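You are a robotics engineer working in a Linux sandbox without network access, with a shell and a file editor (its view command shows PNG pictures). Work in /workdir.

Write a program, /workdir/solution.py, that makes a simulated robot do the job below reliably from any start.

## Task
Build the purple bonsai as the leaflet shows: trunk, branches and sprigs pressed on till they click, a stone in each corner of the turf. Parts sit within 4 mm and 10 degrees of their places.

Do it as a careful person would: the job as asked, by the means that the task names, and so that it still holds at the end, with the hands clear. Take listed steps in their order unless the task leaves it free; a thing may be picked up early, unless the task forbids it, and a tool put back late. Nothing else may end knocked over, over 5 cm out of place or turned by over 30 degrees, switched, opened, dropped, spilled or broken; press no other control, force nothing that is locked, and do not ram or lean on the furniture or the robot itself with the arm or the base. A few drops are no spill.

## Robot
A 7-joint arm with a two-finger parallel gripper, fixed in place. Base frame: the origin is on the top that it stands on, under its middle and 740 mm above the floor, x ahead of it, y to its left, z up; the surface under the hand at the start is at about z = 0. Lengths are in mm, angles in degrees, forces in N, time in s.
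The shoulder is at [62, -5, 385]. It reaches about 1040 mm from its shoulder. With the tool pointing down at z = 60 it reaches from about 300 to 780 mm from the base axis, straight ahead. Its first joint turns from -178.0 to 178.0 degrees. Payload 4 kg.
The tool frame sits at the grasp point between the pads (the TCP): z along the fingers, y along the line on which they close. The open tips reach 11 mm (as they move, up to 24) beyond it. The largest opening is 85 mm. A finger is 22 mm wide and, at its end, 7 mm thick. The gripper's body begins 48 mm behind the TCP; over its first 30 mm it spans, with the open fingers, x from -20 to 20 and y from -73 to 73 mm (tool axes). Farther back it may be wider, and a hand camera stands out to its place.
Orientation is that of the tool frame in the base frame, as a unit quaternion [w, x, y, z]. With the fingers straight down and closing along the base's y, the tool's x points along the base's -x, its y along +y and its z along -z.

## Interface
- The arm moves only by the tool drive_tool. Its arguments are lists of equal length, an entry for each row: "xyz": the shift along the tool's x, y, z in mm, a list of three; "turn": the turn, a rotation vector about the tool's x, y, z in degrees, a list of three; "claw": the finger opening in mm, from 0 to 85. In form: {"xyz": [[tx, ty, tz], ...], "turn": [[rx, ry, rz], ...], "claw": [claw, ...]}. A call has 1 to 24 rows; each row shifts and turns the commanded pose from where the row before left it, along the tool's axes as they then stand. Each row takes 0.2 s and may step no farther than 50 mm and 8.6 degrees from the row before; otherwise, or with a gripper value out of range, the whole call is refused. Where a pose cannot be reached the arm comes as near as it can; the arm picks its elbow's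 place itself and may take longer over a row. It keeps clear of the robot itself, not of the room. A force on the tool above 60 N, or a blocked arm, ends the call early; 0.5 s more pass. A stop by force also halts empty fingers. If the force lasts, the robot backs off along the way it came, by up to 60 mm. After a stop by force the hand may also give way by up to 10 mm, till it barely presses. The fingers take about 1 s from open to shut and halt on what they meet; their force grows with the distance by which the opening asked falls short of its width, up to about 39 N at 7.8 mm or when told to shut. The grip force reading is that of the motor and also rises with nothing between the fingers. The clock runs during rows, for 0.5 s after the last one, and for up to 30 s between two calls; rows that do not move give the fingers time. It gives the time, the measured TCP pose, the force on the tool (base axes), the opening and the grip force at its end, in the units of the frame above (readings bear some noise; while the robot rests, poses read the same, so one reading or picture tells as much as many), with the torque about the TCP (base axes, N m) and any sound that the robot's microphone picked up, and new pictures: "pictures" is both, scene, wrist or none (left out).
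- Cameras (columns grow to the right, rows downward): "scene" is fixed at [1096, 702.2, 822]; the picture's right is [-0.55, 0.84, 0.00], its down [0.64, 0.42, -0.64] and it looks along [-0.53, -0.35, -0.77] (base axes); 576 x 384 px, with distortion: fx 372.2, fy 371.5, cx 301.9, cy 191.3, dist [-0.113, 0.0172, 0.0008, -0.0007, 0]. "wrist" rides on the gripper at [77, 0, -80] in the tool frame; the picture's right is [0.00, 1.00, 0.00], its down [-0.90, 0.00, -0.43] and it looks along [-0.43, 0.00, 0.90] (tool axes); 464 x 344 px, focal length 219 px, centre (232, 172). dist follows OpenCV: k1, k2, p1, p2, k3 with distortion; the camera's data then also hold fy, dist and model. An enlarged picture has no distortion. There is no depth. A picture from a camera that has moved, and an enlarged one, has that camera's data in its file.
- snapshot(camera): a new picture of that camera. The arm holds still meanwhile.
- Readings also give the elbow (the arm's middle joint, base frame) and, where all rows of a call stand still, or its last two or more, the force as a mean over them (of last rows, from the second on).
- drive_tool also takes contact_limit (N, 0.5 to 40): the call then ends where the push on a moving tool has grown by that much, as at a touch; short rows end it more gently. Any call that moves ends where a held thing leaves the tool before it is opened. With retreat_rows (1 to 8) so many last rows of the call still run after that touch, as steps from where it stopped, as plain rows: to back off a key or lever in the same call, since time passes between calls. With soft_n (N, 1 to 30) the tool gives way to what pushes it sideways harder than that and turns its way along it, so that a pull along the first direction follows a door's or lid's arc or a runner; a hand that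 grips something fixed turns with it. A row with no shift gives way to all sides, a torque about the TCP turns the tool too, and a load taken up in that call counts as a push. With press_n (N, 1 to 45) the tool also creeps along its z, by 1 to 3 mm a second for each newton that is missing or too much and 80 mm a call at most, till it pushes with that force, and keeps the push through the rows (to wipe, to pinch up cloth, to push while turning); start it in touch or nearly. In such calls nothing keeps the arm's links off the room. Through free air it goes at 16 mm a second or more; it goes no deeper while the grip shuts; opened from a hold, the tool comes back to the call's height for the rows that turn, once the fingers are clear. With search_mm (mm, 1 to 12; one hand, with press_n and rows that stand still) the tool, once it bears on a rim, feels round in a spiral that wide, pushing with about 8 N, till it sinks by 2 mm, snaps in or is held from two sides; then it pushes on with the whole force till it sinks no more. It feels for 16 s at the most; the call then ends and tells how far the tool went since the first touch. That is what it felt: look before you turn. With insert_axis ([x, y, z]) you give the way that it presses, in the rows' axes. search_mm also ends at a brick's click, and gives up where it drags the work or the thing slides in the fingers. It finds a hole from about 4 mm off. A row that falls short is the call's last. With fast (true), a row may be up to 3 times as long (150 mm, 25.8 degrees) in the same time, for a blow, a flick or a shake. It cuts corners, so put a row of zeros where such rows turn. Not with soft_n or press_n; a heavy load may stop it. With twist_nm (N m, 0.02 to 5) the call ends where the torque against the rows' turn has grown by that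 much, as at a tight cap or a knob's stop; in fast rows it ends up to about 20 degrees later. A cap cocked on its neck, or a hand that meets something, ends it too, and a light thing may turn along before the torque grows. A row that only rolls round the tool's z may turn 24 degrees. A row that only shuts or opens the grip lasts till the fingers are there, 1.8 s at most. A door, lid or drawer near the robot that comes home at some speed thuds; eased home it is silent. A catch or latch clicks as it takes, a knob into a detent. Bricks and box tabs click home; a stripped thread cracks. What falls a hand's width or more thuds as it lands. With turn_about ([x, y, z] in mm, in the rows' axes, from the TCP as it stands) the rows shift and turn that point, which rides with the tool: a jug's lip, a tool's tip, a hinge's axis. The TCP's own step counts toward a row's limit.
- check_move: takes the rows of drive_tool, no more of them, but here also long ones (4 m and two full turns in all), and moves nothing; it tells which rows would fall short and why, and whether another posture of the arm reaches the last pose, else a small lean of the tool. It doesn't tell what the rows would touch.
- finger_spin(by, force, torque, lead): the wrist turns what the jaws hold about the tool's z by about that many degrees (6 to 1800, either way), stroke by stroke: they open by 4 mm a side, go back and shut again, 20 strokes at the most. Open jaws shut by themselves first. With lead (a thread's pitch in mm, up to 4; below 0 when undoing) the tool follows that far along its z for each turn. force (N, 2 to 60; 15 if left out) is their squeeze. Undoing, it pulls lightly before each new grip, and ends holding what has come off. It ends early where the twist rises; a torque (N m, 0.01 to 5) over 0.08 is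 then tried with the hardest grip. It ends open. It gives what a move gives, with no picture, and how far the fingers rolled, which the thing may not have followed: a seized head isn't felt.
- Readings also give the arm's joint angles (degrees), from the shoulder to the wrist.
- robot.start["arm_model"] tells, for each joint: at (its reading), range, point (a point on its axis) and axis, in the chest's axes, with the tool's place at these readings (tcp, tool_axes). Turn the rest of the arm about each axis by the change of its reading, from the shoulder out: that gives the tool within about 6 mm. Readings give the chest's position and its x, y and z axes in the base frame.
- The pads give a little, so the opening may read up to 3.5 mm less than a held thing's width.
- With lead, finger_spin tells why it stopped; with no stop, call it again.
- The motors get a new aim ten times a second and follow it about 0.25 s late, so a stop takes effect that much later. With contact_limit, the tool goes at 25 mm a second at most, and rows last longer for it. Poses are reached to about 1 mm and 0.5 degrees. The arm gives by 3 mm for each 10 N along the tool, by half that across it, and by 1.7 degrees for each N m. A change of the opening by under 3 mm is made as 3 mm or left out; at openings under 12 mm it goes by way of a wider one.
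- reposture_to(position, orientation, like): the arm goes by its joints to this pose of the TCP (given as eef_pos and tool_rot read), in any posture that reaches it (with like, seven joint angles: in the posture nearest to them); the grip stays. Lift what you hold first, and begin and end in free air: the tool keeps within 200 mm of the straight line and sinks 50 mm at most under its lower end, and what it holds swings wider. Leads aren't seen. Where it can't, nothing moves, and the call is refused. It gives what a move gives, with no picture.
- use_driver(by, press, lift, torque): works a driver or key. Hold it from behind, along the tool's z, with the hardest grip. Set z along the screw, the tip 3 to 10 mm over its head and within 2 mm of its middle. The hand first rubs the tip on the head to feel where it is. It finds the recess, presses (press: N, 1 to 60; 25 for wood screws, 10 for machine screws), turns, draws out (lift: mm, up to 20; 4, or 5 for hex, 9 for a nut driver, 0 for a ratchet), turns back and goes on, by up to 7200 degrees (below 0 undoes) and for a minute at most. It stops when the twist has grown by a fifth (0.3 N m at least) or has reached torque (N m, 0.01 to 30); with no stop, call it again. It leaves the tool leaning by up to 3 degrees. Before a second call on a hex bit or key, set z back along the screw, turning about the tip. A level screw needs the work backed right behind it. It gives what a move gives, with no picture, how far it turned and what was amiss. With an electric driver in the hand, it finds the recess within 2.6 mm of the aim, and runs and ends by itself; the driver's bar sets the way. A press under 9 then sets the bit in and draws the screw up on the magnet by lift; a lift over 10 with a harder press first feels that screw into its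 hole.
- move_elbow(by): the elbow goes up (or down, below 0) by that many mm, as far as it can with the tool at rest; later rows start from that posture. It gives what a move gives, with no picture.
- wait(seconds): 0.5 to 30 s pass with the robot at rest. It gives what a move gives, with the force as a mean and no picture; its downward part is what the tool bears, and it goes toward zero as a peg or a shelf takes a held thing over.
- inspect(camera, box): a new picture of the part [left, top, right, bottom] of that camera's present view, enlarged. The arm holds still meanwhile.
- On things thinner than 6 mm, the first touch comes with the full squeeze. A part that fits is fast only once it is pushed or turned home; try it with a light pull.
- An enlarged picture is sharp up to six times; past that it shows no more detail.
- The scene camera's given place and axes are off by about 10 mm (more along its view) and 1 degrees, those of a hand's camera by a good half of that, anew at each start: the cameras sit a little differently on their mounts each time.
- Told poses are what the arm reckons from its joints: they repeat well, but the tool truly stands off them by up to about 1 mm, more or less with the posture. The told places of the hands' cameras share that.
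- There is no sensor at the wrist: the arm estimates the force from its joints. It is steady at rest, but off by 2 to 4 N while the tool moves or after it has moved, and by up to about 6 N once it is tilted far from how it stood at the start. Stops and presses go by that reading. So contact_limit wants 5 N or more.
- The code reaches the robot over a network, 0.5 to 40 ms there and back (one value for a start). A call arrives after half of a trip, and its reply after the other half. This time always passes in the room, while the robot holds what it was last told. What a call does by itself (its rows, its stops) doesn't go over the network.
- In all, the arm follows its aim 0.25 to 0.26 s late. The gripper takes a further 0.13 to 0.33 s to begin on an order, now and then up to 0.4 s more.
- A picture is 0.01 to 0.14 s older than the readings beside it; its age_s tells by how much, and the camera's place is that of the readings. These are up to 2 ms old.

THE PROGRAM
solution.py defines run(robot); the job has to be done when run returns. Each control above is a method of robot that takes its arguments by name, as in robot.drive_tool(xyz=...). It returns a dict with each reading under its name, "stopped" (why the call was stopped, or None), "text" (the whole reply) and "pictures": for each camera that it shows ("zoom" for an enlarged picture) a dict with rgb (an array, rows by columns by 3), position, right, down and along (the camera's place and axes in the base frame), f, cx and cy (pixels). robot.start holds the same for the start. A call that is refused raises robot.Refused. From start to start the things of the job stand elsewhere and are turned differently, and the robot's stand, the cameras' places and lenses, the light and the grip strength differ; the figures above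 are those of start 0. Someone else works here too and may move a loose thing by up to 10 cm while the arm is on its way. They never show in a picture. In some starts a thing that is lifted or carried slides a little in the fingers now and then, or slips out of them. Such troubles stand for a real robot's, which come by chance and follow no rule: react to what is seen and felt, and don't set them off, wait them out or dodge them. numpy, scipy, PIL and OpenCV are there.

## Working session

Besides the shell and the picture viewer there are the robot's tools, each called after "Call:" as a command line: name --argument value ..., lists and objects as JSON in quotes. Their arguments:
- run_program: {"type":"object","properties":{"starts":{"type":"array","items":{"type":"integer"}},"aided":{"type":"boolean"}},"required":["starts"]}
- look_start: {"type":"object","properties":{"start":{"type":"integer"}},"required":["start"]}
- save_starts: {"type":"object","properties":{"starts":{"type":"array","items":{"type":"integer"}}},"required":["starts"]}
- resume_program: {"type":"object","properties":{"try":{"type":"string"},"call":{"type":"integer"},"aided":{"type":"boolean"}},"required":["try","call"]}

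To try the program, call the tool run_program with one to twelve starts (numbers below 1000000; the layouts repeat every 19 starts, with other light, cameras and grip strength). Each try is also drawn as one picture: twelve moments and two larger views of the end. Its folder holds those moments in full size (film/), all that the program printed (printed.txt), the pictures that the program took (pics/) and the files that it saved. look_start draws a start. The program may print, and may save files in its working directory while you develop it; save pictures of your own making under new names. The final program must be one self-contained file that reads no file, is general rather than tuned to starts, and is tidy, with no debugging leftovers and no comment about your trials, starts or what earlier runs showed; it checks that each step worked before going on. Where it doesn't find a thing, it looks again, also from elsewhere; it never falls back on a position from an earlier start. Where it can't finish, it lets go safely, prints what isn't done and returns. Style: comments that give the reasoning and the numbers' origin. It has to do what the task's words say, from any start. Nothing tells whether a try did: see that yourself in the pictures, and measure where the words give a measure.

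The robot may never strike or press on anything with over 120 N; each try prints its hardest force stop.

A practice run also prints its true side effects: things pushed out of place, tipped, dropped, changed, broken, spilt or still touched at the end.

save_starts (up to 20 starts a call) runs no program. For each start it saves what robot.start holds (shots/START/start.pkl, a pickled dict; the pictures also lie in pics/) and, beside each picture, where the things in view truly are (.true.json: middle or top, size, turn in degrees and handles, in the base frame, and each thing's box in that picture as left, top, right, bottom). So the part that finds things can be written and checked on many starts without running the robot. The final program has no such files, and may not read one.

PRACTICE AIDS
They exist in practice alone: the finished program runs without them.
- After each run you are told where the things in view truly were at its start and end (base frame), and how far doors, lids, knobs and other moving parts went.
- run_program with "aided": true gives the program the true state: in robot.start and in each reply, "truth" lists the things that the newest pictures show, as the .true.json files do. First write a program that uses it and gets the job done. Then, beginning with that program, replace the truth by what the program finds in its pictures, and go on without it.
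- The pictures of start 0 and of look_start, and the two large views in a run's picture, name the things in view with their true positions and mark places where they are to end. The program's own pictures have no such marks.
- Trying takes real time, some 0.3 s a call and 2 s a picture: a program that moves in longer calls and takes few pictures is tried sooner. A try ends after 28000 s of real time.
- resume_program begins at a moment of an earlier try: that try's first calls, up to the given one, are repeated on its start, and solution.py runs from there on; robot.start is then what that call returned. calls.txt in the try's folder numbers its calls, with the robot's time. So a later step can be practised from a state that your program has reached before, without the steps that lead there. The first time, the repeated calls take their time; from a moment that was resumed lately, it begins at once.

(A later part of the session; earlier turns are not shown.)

```bash
cd /workdir; wc -l src/*; cat src/85_hold*
```

```text
   102 src/00_head.py
    25 src/05_dev.py
    93 src/10_kin.py
   383 src/20_vision.py
    68 src/30_hand.py
    52 src/39_limbs.py
   269 src/40_parts.py
   195 src/50_plan.py
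   157 src/60_arm.py
   104 src/70_find.py
   289 src/72_find_parts.py
   280 src/80_bench.py
   340 src/85_hold.py
   317 src/90_job.py
  2674 total
# ---------------------------------------------------------------- taking, holding and laying down

EASE = 5  # how much wider than a part the fingers open to leave it


class Step:
    """One part's place on the planter or on its mate, and how far the peg or pin there goes into it."""

    def __init__(self, name, kind, place, depth=0.0, mate=None):
        self.name, self.kind, self.place, self.depth, self.mate = name, kind, place, depth, mate
        self.measured = None  # where the part is seen to sit: the pegs leave it about 3 degrees of play
        self.fast = kind is STONE  # whether it needs no more pressing
        # The ways to leave it there: a sprig is round, and the rim may keep the fingers from setting a stone quite down.
        self.ways = level_poses([0, 0, 0], 15 if kind is SPRIG else 360)
        if kind is STONE:
            self.ways = pose(np.outer(np.arange(9), UP))

    @property
    def seat(self):
        """The part's pose in the planter's frame."""
        if self.measured is not None:
            return self.measured
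        return self.place if self.mate is None else self.mate.seat @ self.place


def leaflet_steps():
    """In the leaflet's order. Within one of its pictures the lower pins come first, while the hand has room there."""
    trunk = Step("trunk", TRUNK, TRUNK_SEAT, 17.4)
    branches = {colour: Step(BRANCHES[colour].name, BRANCHES[colour], pose(top, rot(azimuth * UP)), PEG_LENGTH, trunk)
                for colour, (top, azimuth) in STUBS.items()}
    steps = [*(Step(f"stone {k + 1}", STONE, place) for k, place in enumerate(STONE_PLACES)), trunk, *branches.values()]
    for mates in ((trunk, branches["blue"]), [branches["red"]], [branches["yellow"]]):
        sprigs = [Step(f"sprig {k + 1} on the {mate.name}", SPRIG, pose(pin), PIN_LENGTH, mate)
                  for mate in mates for k, pin in enumerate(mate.kind.pins)]
        steps += sorted(sprigs, key=lambda step: step.seat[2, 3])
    return steps


class Handler(Bench):
    def rate(self, poses, grips, obstacles, spare, least=1.2, way=UP):
        """Costs and postures (poses x grips) of the hand at a part that stands at one of these poses."""
        tools = np.reshape(poses, (-1, 1, 4, 4)) @ grips["tool"]
        widths = np.broadcast_to(grips["width"], tools.shape[:2])
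        cost, q = rate_grips(self.kin, obstacles, tools.reshape(-1, 4, 4), widths.ravel(), spare, self.arm.joints, least, way)
        return cost.reshape(tools.shape[:2]), q.reshape(*tools.shape[:2], 7)

    def blindness(self, tools, q, seat, obstacles):
        """What it costs that the cameras cannot watch a sprig go on: the tree may hide the pin from the hand camera,
        the robot may hide it from the scene camera, or both may look the same way."""
        pin, scene = apply(seat, 6 * UP), self.arm.scene.pose[:3, 3]
        sights = unit(apply(shifted(tools, 20 * UP), self.arm.mount[:3, 3]) - pin)
        hidden = short_of(obstacles.ball_gap(pin + sights[:, None] * np.arange(20, 110, 8)[:, None], 0), 6)
        beam = Obstacles(obstacles.blocks[:1], chain_balls([(*pin, 0), (*scene, 0)], 10))
        blocked = short_of(np.minimum(beam.hand_gap(tools, 42), beam.arm_gap(self.kin, q)), 12)
        return 3 * np.minimum(hidden, 1) + 2 * np.minimum(blocked + short_of(angle_between(sights, scene - pin), 70), 1)

    def seat_costs(self, step, without):
        """For each firm grip, the cost of putting the part in its place with it."""
        grips, stone, obstacles = step.kind.grips, step.kind is STONE, self.obstacles(without)
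        seat = self.planter.pose @ step.seat @ (step.ways[-1] if stone else np.eye(4))
        (cost,), (q,) = self.rate(seat, grips, obstacles, EASE)
        if step.kind is SPRIG:  # grips that differ only by a turn about the stem serve alike
            cost += 0.5 * self.blindness(seat @ grips["tool"], q, seat, obstacles)
            family = np.unique(grips["tool"][:, 2].round(2) + 0.0, axis=0, return_inverse=True)[1].ravel()
            cost = np.array([cost[family == k].min() for k in range(family.max() + 1)])[family]
        return cost + grips["cost"]

    def way_out(self, part):
        """The direction in which to lift a part: straight up, unless something overhangs it."""
        ways, obstacles = np.vstack([UP, *(heading(np.arange(0, 360, 45.0), e) for e in (60, 35))]), self.obstacles(part)
        room = np.min([obstacles.load_gap(shifted(part.pose, far * ways), part.kind.balls) for far in (12, 25, LIFT)], 0)
        return UP if part.on_peg else ways[np.argmin(short_of(room, 4) - ways[:, 2])]

    def pick_costs(self, part, grips):
        """Grips like those that have failed on the part cost more."""
        cost, q = self.rate(part.pose, grips, self.obstacles(part), part.kind.spare, 0 if part.kind is STONE else 1.2, self.way_out(part))
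        cost[0] += part.on_peg * np.maximum(off_axis(grips["tool"]) - 10, 0) / 4  # pinched far from its socket, it tends to jam
        for tool in part.tried:
            cost[0] += 4 * (norm(grips["tool"][:, :3, 3] - tool[:3, 3]) < 12) * (angle_between(grips["tool"][:, :3, 1], tool[:3, 1]) < 20)
        return cost[0], q[0]

    def spread_out(self, kind, rests, obstacles, count=5, propped=False):
        """These ways for a part to lie, turned every way on the places of the bare table that have the most room
        round them and are in easy reach, and what each costs for being near the table's edge. A branch may also be
        propped up all round the boards."""
        places = apply(self.table, block(np.arange(-540, 541, 20), np.arange(100, 500, 20), [0]))
        room = cKDTree(obstacles.balls[obstacles.balls[:, 2] < 250, :2]).query(places[:, :2])[0]
        merit = np.minimum(room, 130) - 0.3 * np.maximum(np.abs(norm(places[:, :2] - self.kin.shoulder[:2]) - 560) - 120, 0)
        merit -= 60 * short_of(self.to_edge(places), 180)
        merit[obstacles.block_gap((places + 12 * UP)[:, None]) < 10] = -np.inf
        spots = np.array(distinct(pose(places[np.argsort(-merit)]), count, 55, 0))
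        rests = (level_poses(spots[:, :3, 3], 30)[:, None] @ rests).reshape(-1, 4, 4)
        if kind in BRANCHES.values() and propped:
            for board in self.boards:
                edge = loop_balls(rounded(*(board.kind.core[-1, :2] - 18), 1, 0), 0, 45)[:, :3]
                rests = np.vstack([rests, board.pose @ level_poses(edge, 30) @ kind.propped])
            rests = rests[self.to_edge(rests[:, :3, 3]) > 70]
        rests = rests[obstacles.load_gap(shifted(rests, 9 * UP), kind.balls) > 6]
        return rests, 5 * short_of(self.to_edge(apply(rests, kind.middle)), 180)

    def locate(self, part):
        """Looks at a part from two sides, or more if its outline is not clear, and farther round if it is not there."""
        DEV["tag"] = "locate"  # DEV
        kind, views, new = part.kind, [], None
        for elevations in ((88, 70, 55, 42), (88, 70, 55, 42), (55, 42, 30), (70, 55, 42)):
            self.vantage(part.middle, 230, views, elevations, steep=kind is STONE and not views)
            views.append(self.arm.look(part.middle, kind.reach + 55))
            if len(views) > 1:
                found = [p for p in self.take_stock(views, part.middle, kind.reach + 40, {SPRIG, STONE, kind}) if p.kind is kind]
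                new = min(found, key=lambda p: norm(p.middle - part.middle), default=None) or self.confirm(part, views)
                if new is not None:
                    fit([new], new.views, (5, 3, 2, 1.2, 0.8, 0.6))
                    log("located match %.2f" % new.match, new.seen); note_truth(new)  # DEV
                    if new.match > 0.45 and new.seen > 15:
                        break
                elif len(views) > 2:
                    break
        self.loose = [other for other in self.loose if other is not part or other is new]
        if new is None:
            self.search(part.middle, kind.reach + 115)
            raise Trouble(f"the {kind.name} is not where it was")
        new.tried = part.tried if norm(new.middle - part.middle) < 6 else []
        new.failures = part.failures
        return new

    def confirm(self, part, views):
        """The finders expect things to lie on something level. One that sits askew on the tree is only fitted anew."""
        part.views = self.screened(views, pot=False)
        fit([part], part.views, (6, 4, 3, 2, 1.2, 0.8))
        if part.match > 0.4 and part.seen > 15 or part.kind is SPRIG and presence(part, part.views) > 0.5:
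            self.loose += [] if part in self.loose else [part]
            return part

    def search(self, middle, radius):
        DEV["tag"] = "search"  # DEV
        self.take_stock(self.look_round(middle, 350, radius + 15, 3), middle, radius, ALL_KINDS)

    def plan_detour(self, part, seat_cost):
        """The ways to take a part and lay it down so that it can be taken better: grips, costs, postures,
        and the rests with their onward costs."""
        kind, obstacles = part.kind, self.obstacles(part)
        # A sprig is round, so once it is held it counts as pinched along its y.
        finals = some_best(np.where((kind is not SPRIG) | (np.abs(kind.grips["tool"][:, 1, 1]) > 0.99), seat_cost, np.inf), 80)
        grips = {key: np.concatenate([kind.grips[key], column]) for key, column in loose_grips(self.kin, obstacles, part).items()}
        cost, q = self.pick_costs(part, grips)
        cost += grips["cost"]
        picks = some_best(cost, 60)
        if not len(picks) or not len(finals):
            raise Trouble(f"the {kind.name} is out of reach")
        grips, cost, q = subset(grips, picks), cost[picks], q[picks]
        held = dict(grips, tool=pose(axes=axis_turns(UP, (kind is SPRIG) * (90 - azimuth_of(grips["tool"][:, :3, 1])))) @ grips["tool"])
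        for spots in (6, 35):
            rests, risk = self.spread_out(kind, kind.rests, obstacles, spots, part.failures < 4)
            total = self.rate(rests, held, obstacles, EASE)[0] + cost
            useful = some_best(total.min(1) + risk, 300)
            rests, total = rests[useful], total[useful]
            lying = pose(rests[:, :3, 3], frame_zy(rests[:, :3, 2], np.cross(UP, rests[:, :3, 2]))) if kind is SPRIG else rests
            onward = (self.rate(lying, subset(kind.grips, finals), obstacles, kind.spare)[0] + seat_cost[finals]).min(1)
            # A poor rest may still lead to a better one, the more likely the nearer it is.
            onward = np.minimum(onward, 20 + norm(rests[:, :3, 3] - self.kin.shoulder) / 100) + risk[useful]
            total = (total + onward[:, None]).min(0, initial=np.inf)
            if total.min() < 16:
                break
        DEV["held"] = held  # DEV
        return grips, total, q, rests, onward

    def choose(self, step):
        """The loose part that is easiest to bring to this step's place, and what each grip costs there."""
        kind = step.kind
        parts = [part for part in self.loose if part.kind is kind]
        if not parts:
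            self.stock_in_doubt = True
            raise Trouble(f"no {kind.name} is to be found")
        parts = [part for part in parts if self.in_planter(part.middle) and part.failures < 3][:1] or parts  # those are in the way
        seat_cost = self.seat_costs(step, parts[0] if len(parts) == 1 else None)
        costs = [self.pick_costs(part, kind.grips)[0] for part in parts]
        ranks = [min((cost + seat_cost).min(), cost.min() + 20, 60) + 4 * part.failures for cost, part in zip(costs, parts)]
        log("ranks", np.array(ranks))  # DEV
        return parts[np.argmin(ranks)], seat_cost

    def fetch(self, step):
        """Takes a part for this step, if need be by way of laying it down otherwise. Returns when it is held ready."""
        kind = step.kind
        for _ in range(4):
            part, seat_cost = self.choose(step)
            part = self.locate(part)
            part.failures += 1  # this counts against it for as long as it is not in its place
            cost, q = self.pick_costs(part, kind.grips)
            log("pick", np.isfinite(cost).sum(), "seat", np.isfinite(seat_cost).sum(), "both", np.isfinite(cost + seat_cost).sum(), "best %.1f" % (cost + seat_cost).min())  # DEV
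            direct = cost + seat_cost
            if direct.min() > 9:
                grips, detour, detour_q, rests, onward = self.plan_detour(part, seat_cost)
                log("detour %.1f" % detour.min(initial=99), len(detour), len(rests))  # DEV
                if detour.min(initial=np.inf) + 3 < direct.min():
                    self.pick(part, grips, detour, detour_q)
                    self.lay_down(rests, onward)
                    continue
            return self.pick(part, kind.grips, direct, q)
        raise Trouble(f"the {kind.name} does not come to lie in a useful way")

    def grasp(self, part, grips, cost, q):
        """Shuts the fingers on a loose part with the cheapest grip that the arm can get to."""
        arm, kind = self.arm, part.kind
        arm.grip(grips["width"][np.argmin(cost)] + kind.spare)
        k = self.travel(q, part.pose @ grips["tool"] @ pose([0, 0, -BACK_OFF]), cost, self.obstacles())
        if k is None:
            raise Trouble(f"the {kind.name} is out of reach")
        grip, width = grips["tool"][k], grips["width"][k]
        arm.grip(width + kind.spare)
        part.tried = part.tried + [grip]
        log("grip", k, "cost %.1f" % cost[k], "width", width, "z in part", grip[:3, 2], "at", grip[:3, 3], "z", (part.pose @ grip)[:3, 2])  # DEV
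        DEV["tag"] = "before"  # DEV
        view = self.screened([arm.look(part.middle, kind.reach + 12)], pot=part.middle[2] < TURF)
        before = part.pose  # DEV
        if presence(part, view) < 0.3:
            raise Trouble(f"the {kind.name} has been moved")
        fit([part], part.views + view, (5, 3, 2, 1.2, 0.8, 0.6))
        log("sharpened %.1f %.1f" % gap(before, part.pose), "match %.2f" % part.match, part.seen); note_truth(part)  # DEV
        at = part.pose @ grip
        at = shifted(at, max(2.0 - apply(at, hand_corners(width))[:, 2].min(), 0) * UP)
        arm.glide(at @ pose([0, 0, -38]), 15)
        if not arm.line(at, 5, contact_limit=7) or gap(arm.tool, at)[0] < 2.5:
            arm.grip(0)
            arm.rest()
            # The pads read up to 3.5 mm under a part's width, limbs are knotty, a crown gives and a stone may turn.
            if max(width - (14 if kind in (SPRIG, STONE) else 7), 3) < arm.opening < width + 7:
                self.loose.remove(part)
                self.held = Part(kind, inv(arm.tool) @ part.pose, hold_play(kind))
                self.held.held, self.held.width, self.held.failures = True, self.width_held(kind), part.failures
                return
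        arm.grip(width + kind.spare)
        arm.line(arm.aim @ pose([0, 0, -BACK_OFF]), 12)
        raise Trouble(f"the fingers did not get round the {kind.name}")

    def width_held(self, kind):
        """In steps of 3 mm, so that the few shapes of the hand can be kept. A crown springs back to 42 mm."""
        return max(3 * np.ceil(self.arm.opening / 3), 42 * (kind is SPRIG and self.arm.opening > 20))

    def pick(self, part, grips, cost, q):
        arm = self.arm
        self.grasp(part, grips, cost, q)
        at = arm.aim
        if part.on_peg and off_axis(inv(self.held.pose)) > 14:  # rocked about its socket, it does not jam and take the board along
            for heights in np.arange(0, 16, 0.4).reshape(2, -1):
                arm.drive([nudged(at, np.r_[h * UP, 2.5 * heading(110 * h)], apply(part.pose, [0, 0, 6])) for h in heights])
        try:
            if arm.line(shifted(at, LIFT * self.way_out(part)), 5, contact_limit=25) and self.holding():
                raise Trouble(f"the {part.kind.name} does not come free")
            self.measure_held()
        except Trouble:
            if self.holding():  # what is badly held is not carried about
                arm.line(at, 3, contact_limit=8)
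                self.loose.append(part)
                self.let_go()
            raise

    def holding(self):
        """Fingers that are told to shut end at 0 if nothing is between them."""
        self.arm.rest()
        return self.held is not None and self.arm.opening > 2.5

    def measure_held(self):
        """Finds out how the part sits in the fingers now."""
        arm, held = self.arm, self.held
        if not self.holding():
            raise Trouble(f"the {held.kind.name} has slipped out of the fingers")
        DEV["tag"] = "held"  # DEV
        view = arm.look(apply(arm.tool, held.middle), held.kind.reach + 12)
        before = held.pose  # DEV
        found = find_in_hand(held, view, arm.opening)
        held.width = self.width_held(held.kind)
        log("in hand", (held.pose - before)[:3, 3], rotvec(held.pose[:3, :3] @ before[:3, :3].T), "match %.2f" % held.match, held.seen); note_truth(held, arm.tool)  # DEV
        if not found:
            raise Trouble(f"the {held.kind.name} is not to be made out in the fingers")

    def bring(self, goals, extra=0.0, watched=False):
        """Carries the held part over the best of these goals, and returns its number."""
        held, obstacles = self.held, self.obstacles()
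        tools = goals @ inv(held.pose)
        cost, q = rate_grips(self.kin, obstacles, tools, np.full(len(tools), held.width), EASE, self.arm.joints, -2)
        cost += extra + (self.blindness(tools, q, goals[0], obstacles) if watched else 0)
        log("bring", np.sort(cost)[:4], np.argmin(cost), watched and self.blindness(tools, q, goals[0], obstacles)[np.argmin(cost)])  # DEV
        k = self.travel(q, shifted(tools, LIFT * UP), cost, obstacles)
        if k is None:
            raise Trouble(f"no way to carry the {held.kind.name} there")
        return k

    def let_go(self):
        arm = self.arm
        arm.grip((self.held.width if self.held.kind is SPRIG else arm.opening) + EASE)
        self.held = None
        arm.line(arm.aim @ pose([0, 0, -BACK_OFF]), 10)

    def lay_down(self, rests=(), onward=()):
        """Lays the held part down in one of these poses. Failing that, it is set down as it hangs in the fingers."""
        arm, held, kind = self.arm, self.held, self.held.kind
        hanging = pose(axes=arm.tool[:3, :3] @ held.pose[:3, :3])
        balls = placed_balls(hanging, kind.balls)
        hanging = shifted(hanging, -np.r_[apply(hanging, kind.middle)[:2], np.min(balls[:, 2] - balls[:, 3])])
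        (steady, risk), (askew, more_risk) = (self.spread_out(kind, some, self.obstacles()) for some in (kind.rests, hanging[None]))
        rests = np.array([*rests, *steady, *askew])
        rest = rests[self.bring(rests, np.r_[onward, 40 + risk, 46 + more_risk])]
        at = rest @ inv(held.pose)
        for _ in range(3):  # the force reading jumps as the arm sets off, and may stop it in mid air
            if not arm.line(shifted(at, -2 * UP), 3, contact_limit=6) or (arm.tool - at)[2, 3] < 3 or not self.holding():
                break
        if not self.holding():
            raise Trouble(f"the {kind.name} has slipped out of the fingers")
        log("laid down at", (arm.tool - at)[:3, 3], rest[:3, 3], rest[:3, 2], "tilt %.0f" % angle_between(rest[:3, 2], UP))  # DEV
        self.loose.append(Part(kind, arm.tool @ held.pose))
        self.loose[-1].failures = held.failures
        self.let_go()

    def recover(self):
        """After a mishap: lays down what is still held, or looks for what has dropped."""
        if self.holding():
            self.arm.line(shifted(self.arm.tool, 25 * UP), 4, contact_limit=15)  # it may still be on a peg
            self.lay_down()
        elif self.held is not None:
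            fallen, self.held = apply(self.arm.tool, self.held.middle), None
            self.arm.grip(30)
            self.search(fallen * [1, 1, 0] + 25 * UP, 200)


def off_axis(tools):
    """How far from the socket's axis grips (in the part's frame) pinch it."""
    return norm(apply(tools, [0, 0, 15])[..., :2])


def subset(grips, rows):
    return {key: column[rows] for key, column in grips.items()}


def some_best(cost, count):
    """Indices of finite costs: the best, and an even spread of the rest for variety."""
    order = np.argsort(cost)[:np.isfinite(cost).sum()]
    rest = order[count // 2:]
    return np.r_[order[:count // 2], rest[::max(2 * len(rest) // count, 1)]].astype(int)
```

```bash
cd /workdir; cat src/90_job*
```

```text
# ---------------------------------------------------------------- building

FAULTS = (Trouble, ValueError, IndexError)  # the latter two come from fits that find nothing to go by
PATIENCE = 30  # how many mishaps are put right before the job is given up


class Guess:
    """The odds of where a held part's home truly is, from where the cameras put it. They err most along the hand
    camera's line of sight. Touches narrow it down: a peg slides in from 1 mm off, from 2.5 mm off it still gets
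    2.2 mm deep into the socket's mouth, and from 7.5 mm off a pin misses a stem altogether."""

    AXIS = np.arange(-11, 11.1, 0.5)
    HOMES = block(AXIS, AXIS, AXIS).reshape(-1, len(AXIS), 3)  # places x heights

    def __init__(self, depth, sight, along, across):
        self.flat = depth + 0.8  # the height over home at which the part's flat end is felt to bear on the peg
        spread = along ** 2 * np.outer(sight, sight) + np.diag([across, across, 1.2]) ** 2
        self.odds = (1 + np.sum(self.HOMES @ np.linalg.inv(spread) * self.HOMES, -1) / 6) ** -4.5

    def best(self):
        """The place that is most worth trying."""
        off = cdist(self.HOMES[:, 0], self.HOMES[:, 0])
        k = np.argmax((np.exp(-off ** 2) + 0.1 * (off < 2.5) - 0.3 * (off > 7.5)) @ self.odds.sum(1))
        return np.average(self.HOMES[k], 0, self.odds[off[k] < 1.5].sum(0))

    def stuck_at(self, place):
        off = norm(self.HOMES[..., :2] - place[:2])
        height = self.HOMES[..., 2] + self.flat - 2.2 * np.exp(-(off / 2.6) ** 8)
        self.odds *= (np.exp(-0.5 * ((place[2] - height) / 0.5) ** 2) * (off < 8.3) + 0.03) * (1 - 0.85 * np.exp(-off ** 4))

    def missed_at(self, place):
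        self.odds *= (norm(self.HOMES[..., :2] - place[:2]) > 6.8) + 0.01


class Job(Handler):
    mishaps = 0

    def line_up(self, step, place):
        """Brings the held part 8 mm over its peg and measures both: the hand camera sees finely across its line of
        sight, the scene camera makes up for the rest. Returns the tool pose at which the part is home,
        and a guess at its error."""
        arm, held, height = self.arm, self.held, step.depth + 8
        arm.glide(shifted(self.planter.pose @ place @ inv(held.pose), height * UP), 8)
        DEV["tag"] = "lineup"  # DEV
        radius = {SPRIG: 30, STONE: 70}.get(step.kind, 60)
        views = [arm.look(apply(self.planter.pose @ place, [0, 0, height]), radius, camera) for camera in ("wrist", "scene")]
        before = held.pose  # DEV
        save("lineup%d" % views[0].number, dict(held=held.pose, pivot=held.pivot, planter=self.planter.pose, place=place, step=step.name, built=[(s.name, s.measured) for s in self.built], opening=arm.opening, truth=DEV.get("truth")))  # DEV
        target, doubt = self.measure_mates(place, views, radius)
        log("line up: held", (held.pose - before)[:3, 3], rotvec(held.pose[:3, :3] @ before[:3, :3].T), "match %.2f" % held.match, held.seen_in, "target", ((target.pose - self.planter.pose) @ place)[:3, 3], "match %.2f" % target.match, target.seen_in, "doubt", doubt, "pic", views[0].number); note_truth(held, arm.tool)  # DEV
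        sight = unit(arm.tool[:3, :3] @ (held.pose - arm.mount)[:3, 3])
        return (target.pose if target.match > 0.3 else self.planter.pose) @ place @ inv(held.pose), Guess(step.depth, sight, *doubt)

    def measure_mates(self, place, views, radius):
        """Fits the held part and the tree: first as a whole, then only round the place, as each joint has some play.
        Returns the tree, and how far the two may be off along and across the hand camera's line of sight."""
        held, (wrist, scene) = self.held, views
        target = self.assembly((2, 2, 0.7, 0.2, 0.2, 0.7), place[:3, 3])

        def register(play, focus, reaches):
            """Lays the scene camera's picture on the tree as the hand camera has it. Returns whether they agree."""
            view, tree = scene.behind([held]), Body(target.shape, target.pose, pivot=target.pivot)
            view.play, tree.focus = play * SCENE_PLAY, focus
            fit([tree], [view], reaches)
            scene.pose, scene.play = view.fitted, SCENE_PLAY / 2
            log("   registered %.2f" % tree.match, tree.seen); DEV.setdefault("reg", []).append((tree.match, tree.seen))  # DEV
            return tree.match > 0.3 or tree.seen < 100

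        fit_across([target], wrist.behind([held]), (5, 3, 2, 1.2))
        self.planter_in_doubt = not register(2, np.inf, (6, 4, 2.5, 1.5, 1))
        target.play, target.focus, held.play = 0.6 * target.play, radius, hold_play(held.kind)
        if held.kind is not SPRIG:
            fit([held, target], views, (6, 5, 4, 3, 2, 1.2, 0.8, 0.6))
            return target, (3, 1.5)
        fit_across([held, target], wrist, (6, 5, 4, 3, 2, 1.2, 0.8, 0.6))
        register(1, 40, (3, 2, 1.2, 0.8, 0.6))
        shift = None if self.planter_in_doubt else find_stem(scene, held, wrist.pose[:3, 3])
        if shift is not None:
            target.pose = shifted(target.pose, -shift)
        return target, (3.5 if shift is None else 1.5, 0.6 if target.match > 0.3 and min(*held.seen_in, *target.seen_in) > 18 else 1.5)

    def touch_down(self, step, at):
        """Lowers the held part till it meets something, and sees whether a light push takes it on. Returns the tool's
        pose at the touch."""
        arm = self.arm
        arm.aim = arm.tool
        arm.glide(shifted(at, (step.depth + 3.5) * UP), 3)
        heights = np.r_[step.depth + np.arange(2, -4, -1), np.arange(step.depth - 5, -6, -2)]
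        arm.drive([shifted(at, height * UP) for height in heights], contact_limit=6)
        touch = arm.tool
        log("touch at", (arm.tool - at)[:3, 3])  # DEV
        for force in (7, 11):  # it may only have met the socket's chamfer; while it sinks, it is on its way
            if (arm.tool - at)[2, 3] > step.depth / 3 and arm.opening > 2.5 and (force == 7 or (touch - arm.tool)[2, 3] > 1.2):
                arm.push(force)
                log("pushed to", (arm.tool - at)[:3, 3])  # DEV
        return touch

    def enter(self, step, home, guess, wary):
        """Gets the held part onto its peg and, if the grip allows, presses it home. Returns whether it may be let go.
        While it bears on the peg's end, it is lifted and tried a little aside: rubbing would drag the planter or tip
        the part. A sprig that is all the way down and stands a full push with no click is on the twig beside its pin."""
        arm, clicks, sprig = self.arm, self.arm.clicks, step.kind is SPRIG
        for _ in range(10):
            aside = guess.best()
            log("aimed", aside)  # DEV
            at = shifted(home, aside)
            touch = self.touch_down(step, at)
            if arm.clicks == clicks and not self.holding():
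                raise Trouble(f"the {step.kind.name} has slipped out of the fingers")
            height, slid = (arm.tool - at)[2, 3], False
            on = arm.clicks > clicks or -4 < height < 0.55 * step.depth and (not sprig or norm(aside[:2]) < 2 or self.sits(step))
            if on and (sprig or off_axis(inv(self.held.pose)) < 16.5):  # as by the trunk's stem; from farther out a press would tilt it
                slid = arm.press((9, 13, 17, 22, 28), clicks, min(arm.tool[2, 3] - 3.5, at[2, 3] - 2.5))
            step.fast = arm.clicks > clicks
            if step.fast or on and (not sprig or slid or height > 1.5):
                return step.fast or not (sprig and wary) and self.sits(step)
            (guess.stuck_at if height > 0.55 * step.depth else guess.missed_at)((touch - home)[:3, 3])
            arm.line(shifted(arm.aim, max(step.depth + 5 - height, 5) * UP), 4)
        return False

    def sits(self, step):
        """Whether the held part, which has not clicked, is on its peg. The hand sinks just as far if a branch tips in
        the fingers, or if a sprig slides down beside its pin and leaves the green bare."""
        DEV["tag"] = "sits"  # DEV
        arm, held, seat = self.arm, self.held, self.planter.pose @ step.seat
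        if step.kind is SPRIG:
            pin = apply(seat, np.outer((5, 7, 9), UP))
            shown = [arm.look(pin[1], 30, camera).probe("green", pin, 2.5).mean() for camera in ("wrist", "scene")]
            log("pin shows", shown)  # DEV
            return max(shown) < 0.2
        found = find_in_hand(held, arm.look(apply(arm.tool, held.middle), held.kind.reach + 12), arm.opening)
        log("sits", found, "%.1f %.1f" % gap(arm.tool @ held.pose, seat))  # DEV
        return not found or np.all(np.less(gap(arm.tool @ held.pose, seat), (step.depth - 3, 12)))

    def approach(self, step, costs):
        """Carries the held part over its place, and returns which of the step's ways it is to be left in."""
        self.watch_planter()
        for _ in range(2):  # a part that has slid in the fingers on the way wants another pose of the hand
            before = self.held.pose
            way = self.bring(self.planter.pose @ step.seat @ step.ways, costs, step.kind is SPRIG)
            self.measure_held()
            if np.all(np.less(gap(before, self.held.pose), (4, 6))):
                break
        return step.ways[way]

    def put(self, step):
        """Leaves the held part in its place. If a sprig will not go on, the hand comes from another side, where the
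        cameras err otherwise."""
        arm, costs = self.arm, 2 * step.ways[:, 2, 3]
        for tries in range(3):
            way = self.approach(step, costs)
            home, guess = self.line_up(step, step.seat @ way)
            if step.kind is STONE:
                arm.aim = arm.tool
                arm.line(shifted(home, -0.8 * UP), 2, contact_limit=10)  # let go in the air, it spins
                log("stone left at", (arm.tool - home)[:3, 3], way[2, 3])  # DEV
                break
            if self.enter(step, home, guess, wary=tries == 0):
                break
            arm.line(shifted(arm.aim, (home[2, 3] + LIFT - arm.aim[2, 3]) * UP), 4)
            self.measure_held()
            costs = costs + 5 * short_of(angle_between(step.ways[:, :3, 0], way[:3, 0]), 60)
        else:
            raise Trouble(f"the {step.name} does not go on")
        self.built.append(step)
        self.let_go()

    def press_from_above(self, step):
        """The pads slide on a smooth part from about 20 N on. Fingertips that stand on it need no friction."""
        arm, presses, clicks = self.arm, step.kind.presses, self.arm.clicks
        width, obstacles = presses["width"][0], self.obstacles()
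        opening = width + 8 * (width > 0)
        tools = shifted(self.planter.pose @ step.seat @ presses["tool"], 5 * UP)
        cost, q = rate_grips(self.kin, obstacles, tools, np.full(len(tools), opening), 0, arm.joints, 0)
        cost += presses["cost"]
        log("presses", np.sort(cost)[:4], np.argmin(cost))  # DEV
        arm.grip(opening)
        k = self.travel(q, tools @ pose([0, 0, -BACK_OFF]), cost, obstacles)
        if k is None:
            raise Trouble(f"the {step.name} cannot be reached from above")
        arm.glide(tools[k] @ pose([0, 0, -15]), 12)
        arm.line(tools[k], 3, contact_limit=10)
        if width:  # shut any sooner, the fingers would close over a limb and tilt it
            arm.grip(width + 3)
            arm.push(8)
            arm.grip(0)
        arm.press((8, 14, 20, 27, 35, 45), clicks, arm.tool[2, 3] - 12)
        step.fast = arm.clicks > clicks
        arm.grip(opening)
        arm.line(tools[k], 4)
        arm.line(tools[k] @ pose([0, 0, -BACK_OFF]), 12)

    def check(self, step):
        """Measures a part against the planter: a stone to see that it is in its place, a trunk or a branch because
        its turn matters for the parts that go on it. What is not there counts as loose again."""
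        DEV["tag"] = "after"  # DEV
        kind, views = step.kind, []
        middle = apply(self.planter.pose @ step.seat, kind.middle)
        for count in range(4):
            self.vantage(middle, 250, views, (88, 70, 55) if kind is not SPRIG else (55, 42, 30), steep=kind is STONE and not views)
            views.append(self.arm.look(middle, kind.reach + 55))
            if count:
                part = Part(kind, self.planter.pose @ step.seat, (3, 3, 0.3, 0.5, 0.5, 8) if kind is STONE else (0.6, 0.6, 0.6, 0.7, 0.7, 2))
                self.built.remove(step)
                part.pivot, base = np.zeros(3), self.assembly((2, 2, 0.3, 0.05, 0.05, 1))
                self.built.append(step)
                fit([part, base], views, (6, 4, 3, 2, 1.2, 0.8, 0.6))
                seen = inv(base.pose) @ part.pose
                log("check", (seen - step.seat)[:3, 3], rotvec(seen[:3, :3] @ step.seat[:3, :3].T), "match %.2f %.2f" % (part.match, base.match), "base", (base.pose - self.planter.pose)[:3, 3]); note_truth(part)  # DEV
                if base.match < 0.3:
                    self.follow_planter(views)
                elif part.match > 0.35:
                    break
        # Of the 4 mm and 10 degrees that are allowed, a little is kept for the error of measuring.
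        if part.match > 0.2 and np.all(np.less(gap(seen, step.seat), (3.2, 6.5))):
            step.measured = step.seat if kind is STONE else seen
            if kind in BLACK_KINDS and base.match > 0.45:
                self.planter.pose = base.pose
                self.tune_scene()
        elif kind is STONE or not step.fast:
            self.built.remove(step)
            self.loose.append(part)
            raise Trouble(f"the {step.name} is not in its place")

    def review(self):
        """Looks over the whole tree: a falling part may have moved a stone, or the hand may have brushed a sprig off."""
        DEV["tag"] = "review"  # DEV
        views = self.look_round(apply(self.planter.pose, [0, 0, 200]), 330, 170, 3, (55, 42, 30))
        self.follow_planter(views)
        for step, part in list(zip(self.built, self.tree())):
            if step.kind is SPRIG:
                log("review", step.name, "%.2f" % presence(part, views))  # DEV
            if step.kind is STONE or step.kind is SPRIG and presence(part, views) < 0.3:
                self.attempt(self.check, step, tries=1)

    def fit_on(self, step):
        """Does what is left to do of a step."""
        if step not in self.built:
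            if self.stock_in_doubt or len(self.loose) + len(self.built) < min(self.counted, PART_COUNT):
                self.survey()
            self.fetch(step)
            dump(self, "held%d" % len(self.built))  # DEV
            self.put(step)
        if not step.fast:
            dump(self, "set%d" % len(self.built))  # DEV
            self.press_from_above(step)
        if step.kind is not SPRIG or not step.fast:
            self.check(step)
        if not step.fast:
            raise Trouble(f"the {step.name} does not click")

    def attempt(self, action, *arguments, tries=6):
        """Tries an action till it works, putting right what goes wrong in between."""
        for _ in range(tries):
            try:
                self.recover()
                return action(*arguments)
            except FAULTS as trouble:
                log("TROUBLE", trouble); isinstance(trouble, Trouble) or log(traceback.format_exc())  # DEV
                self.surveyed and dump(self, "trouble%d" % self.mishaps)  # DEV
                self.mishaps += 1
                if self.mishaps >= PATIENCE:
                    raise

    def left(self, steps):
        return [step for step in steps if not (step in self.built and step.fast)]

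    def build(self, steps):
        """A step that will not work is tried again in the next round, when the table is clearer."""
        if RESUME: self.attempt = lambda *a, f=self.attempt, **k: delattr(self, "attempt")  # DEV
        self.attempt(lambda: self.survey(self.calibrate()), tries=3)
        if not self.counted:
            raise Trouble("the parts are not to be found")
        dump(self, "bench")  # DEV
        for _ in range(3):
            for step in self.left(steps):
                if steps.index(step) > STOP: return  # DEV
                if steps.index(step) in SKIP: continue  # DEV
                if step.mate is None or not self.left([step.mate]):
                    log("=====", step.name)  # DEV
                    self.attempt(self.fit_on, step)
                    dump(self, "done%d" % steps.index(step))  # DEV
            self.attempt(self.review, tries=2)
            if SKIP: return  # DEV
            if not self.left(steps):
                return

    def leave(self):
        """Empties the hand and takes it well away from the tree."""
        try:
            if self.holding():
                self.lay_down()
            self.held = None
            self.vantage(apply(self.planter.pose, [0, 0, 150]), 400)
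        except FAULTS:
            if self.holding():  # set it down right here
                self.arm.line(shifted(self.arm.aim, -self.arm.aim[2, 3] * UP), contact_limit=5)
                self.let_go()


def run(robot):
    DEV["robot"] = robot; DEV["start"] = robot.start  # DEV
    if RESUME: robot = Resumed(robot)  # DEV
    steps, job = leaflet_steps(), Job(robot)
    if RESUME: job = load(robot.real, RESUME, steps)  # DEV
    HOOK(job, steps)  # DEV
    try:
        job.build(steps)
    except FAULTS as trouble:
        print("Stopped:", trouble)
    except Exception as e: print(repr(e)); log(traceback.format_exc())  # DEV
    save("views", DEV["views"])  # DEV
    if job.surveyed:
        job.leave()
    left = [step.name for step in job.left(steps)]
    print(len(left), "left,", job.mishaps, "mishaps"); return  # DEV
    print("Not done: " + ", ".join(left) if left else "The bonsai is built.")
```

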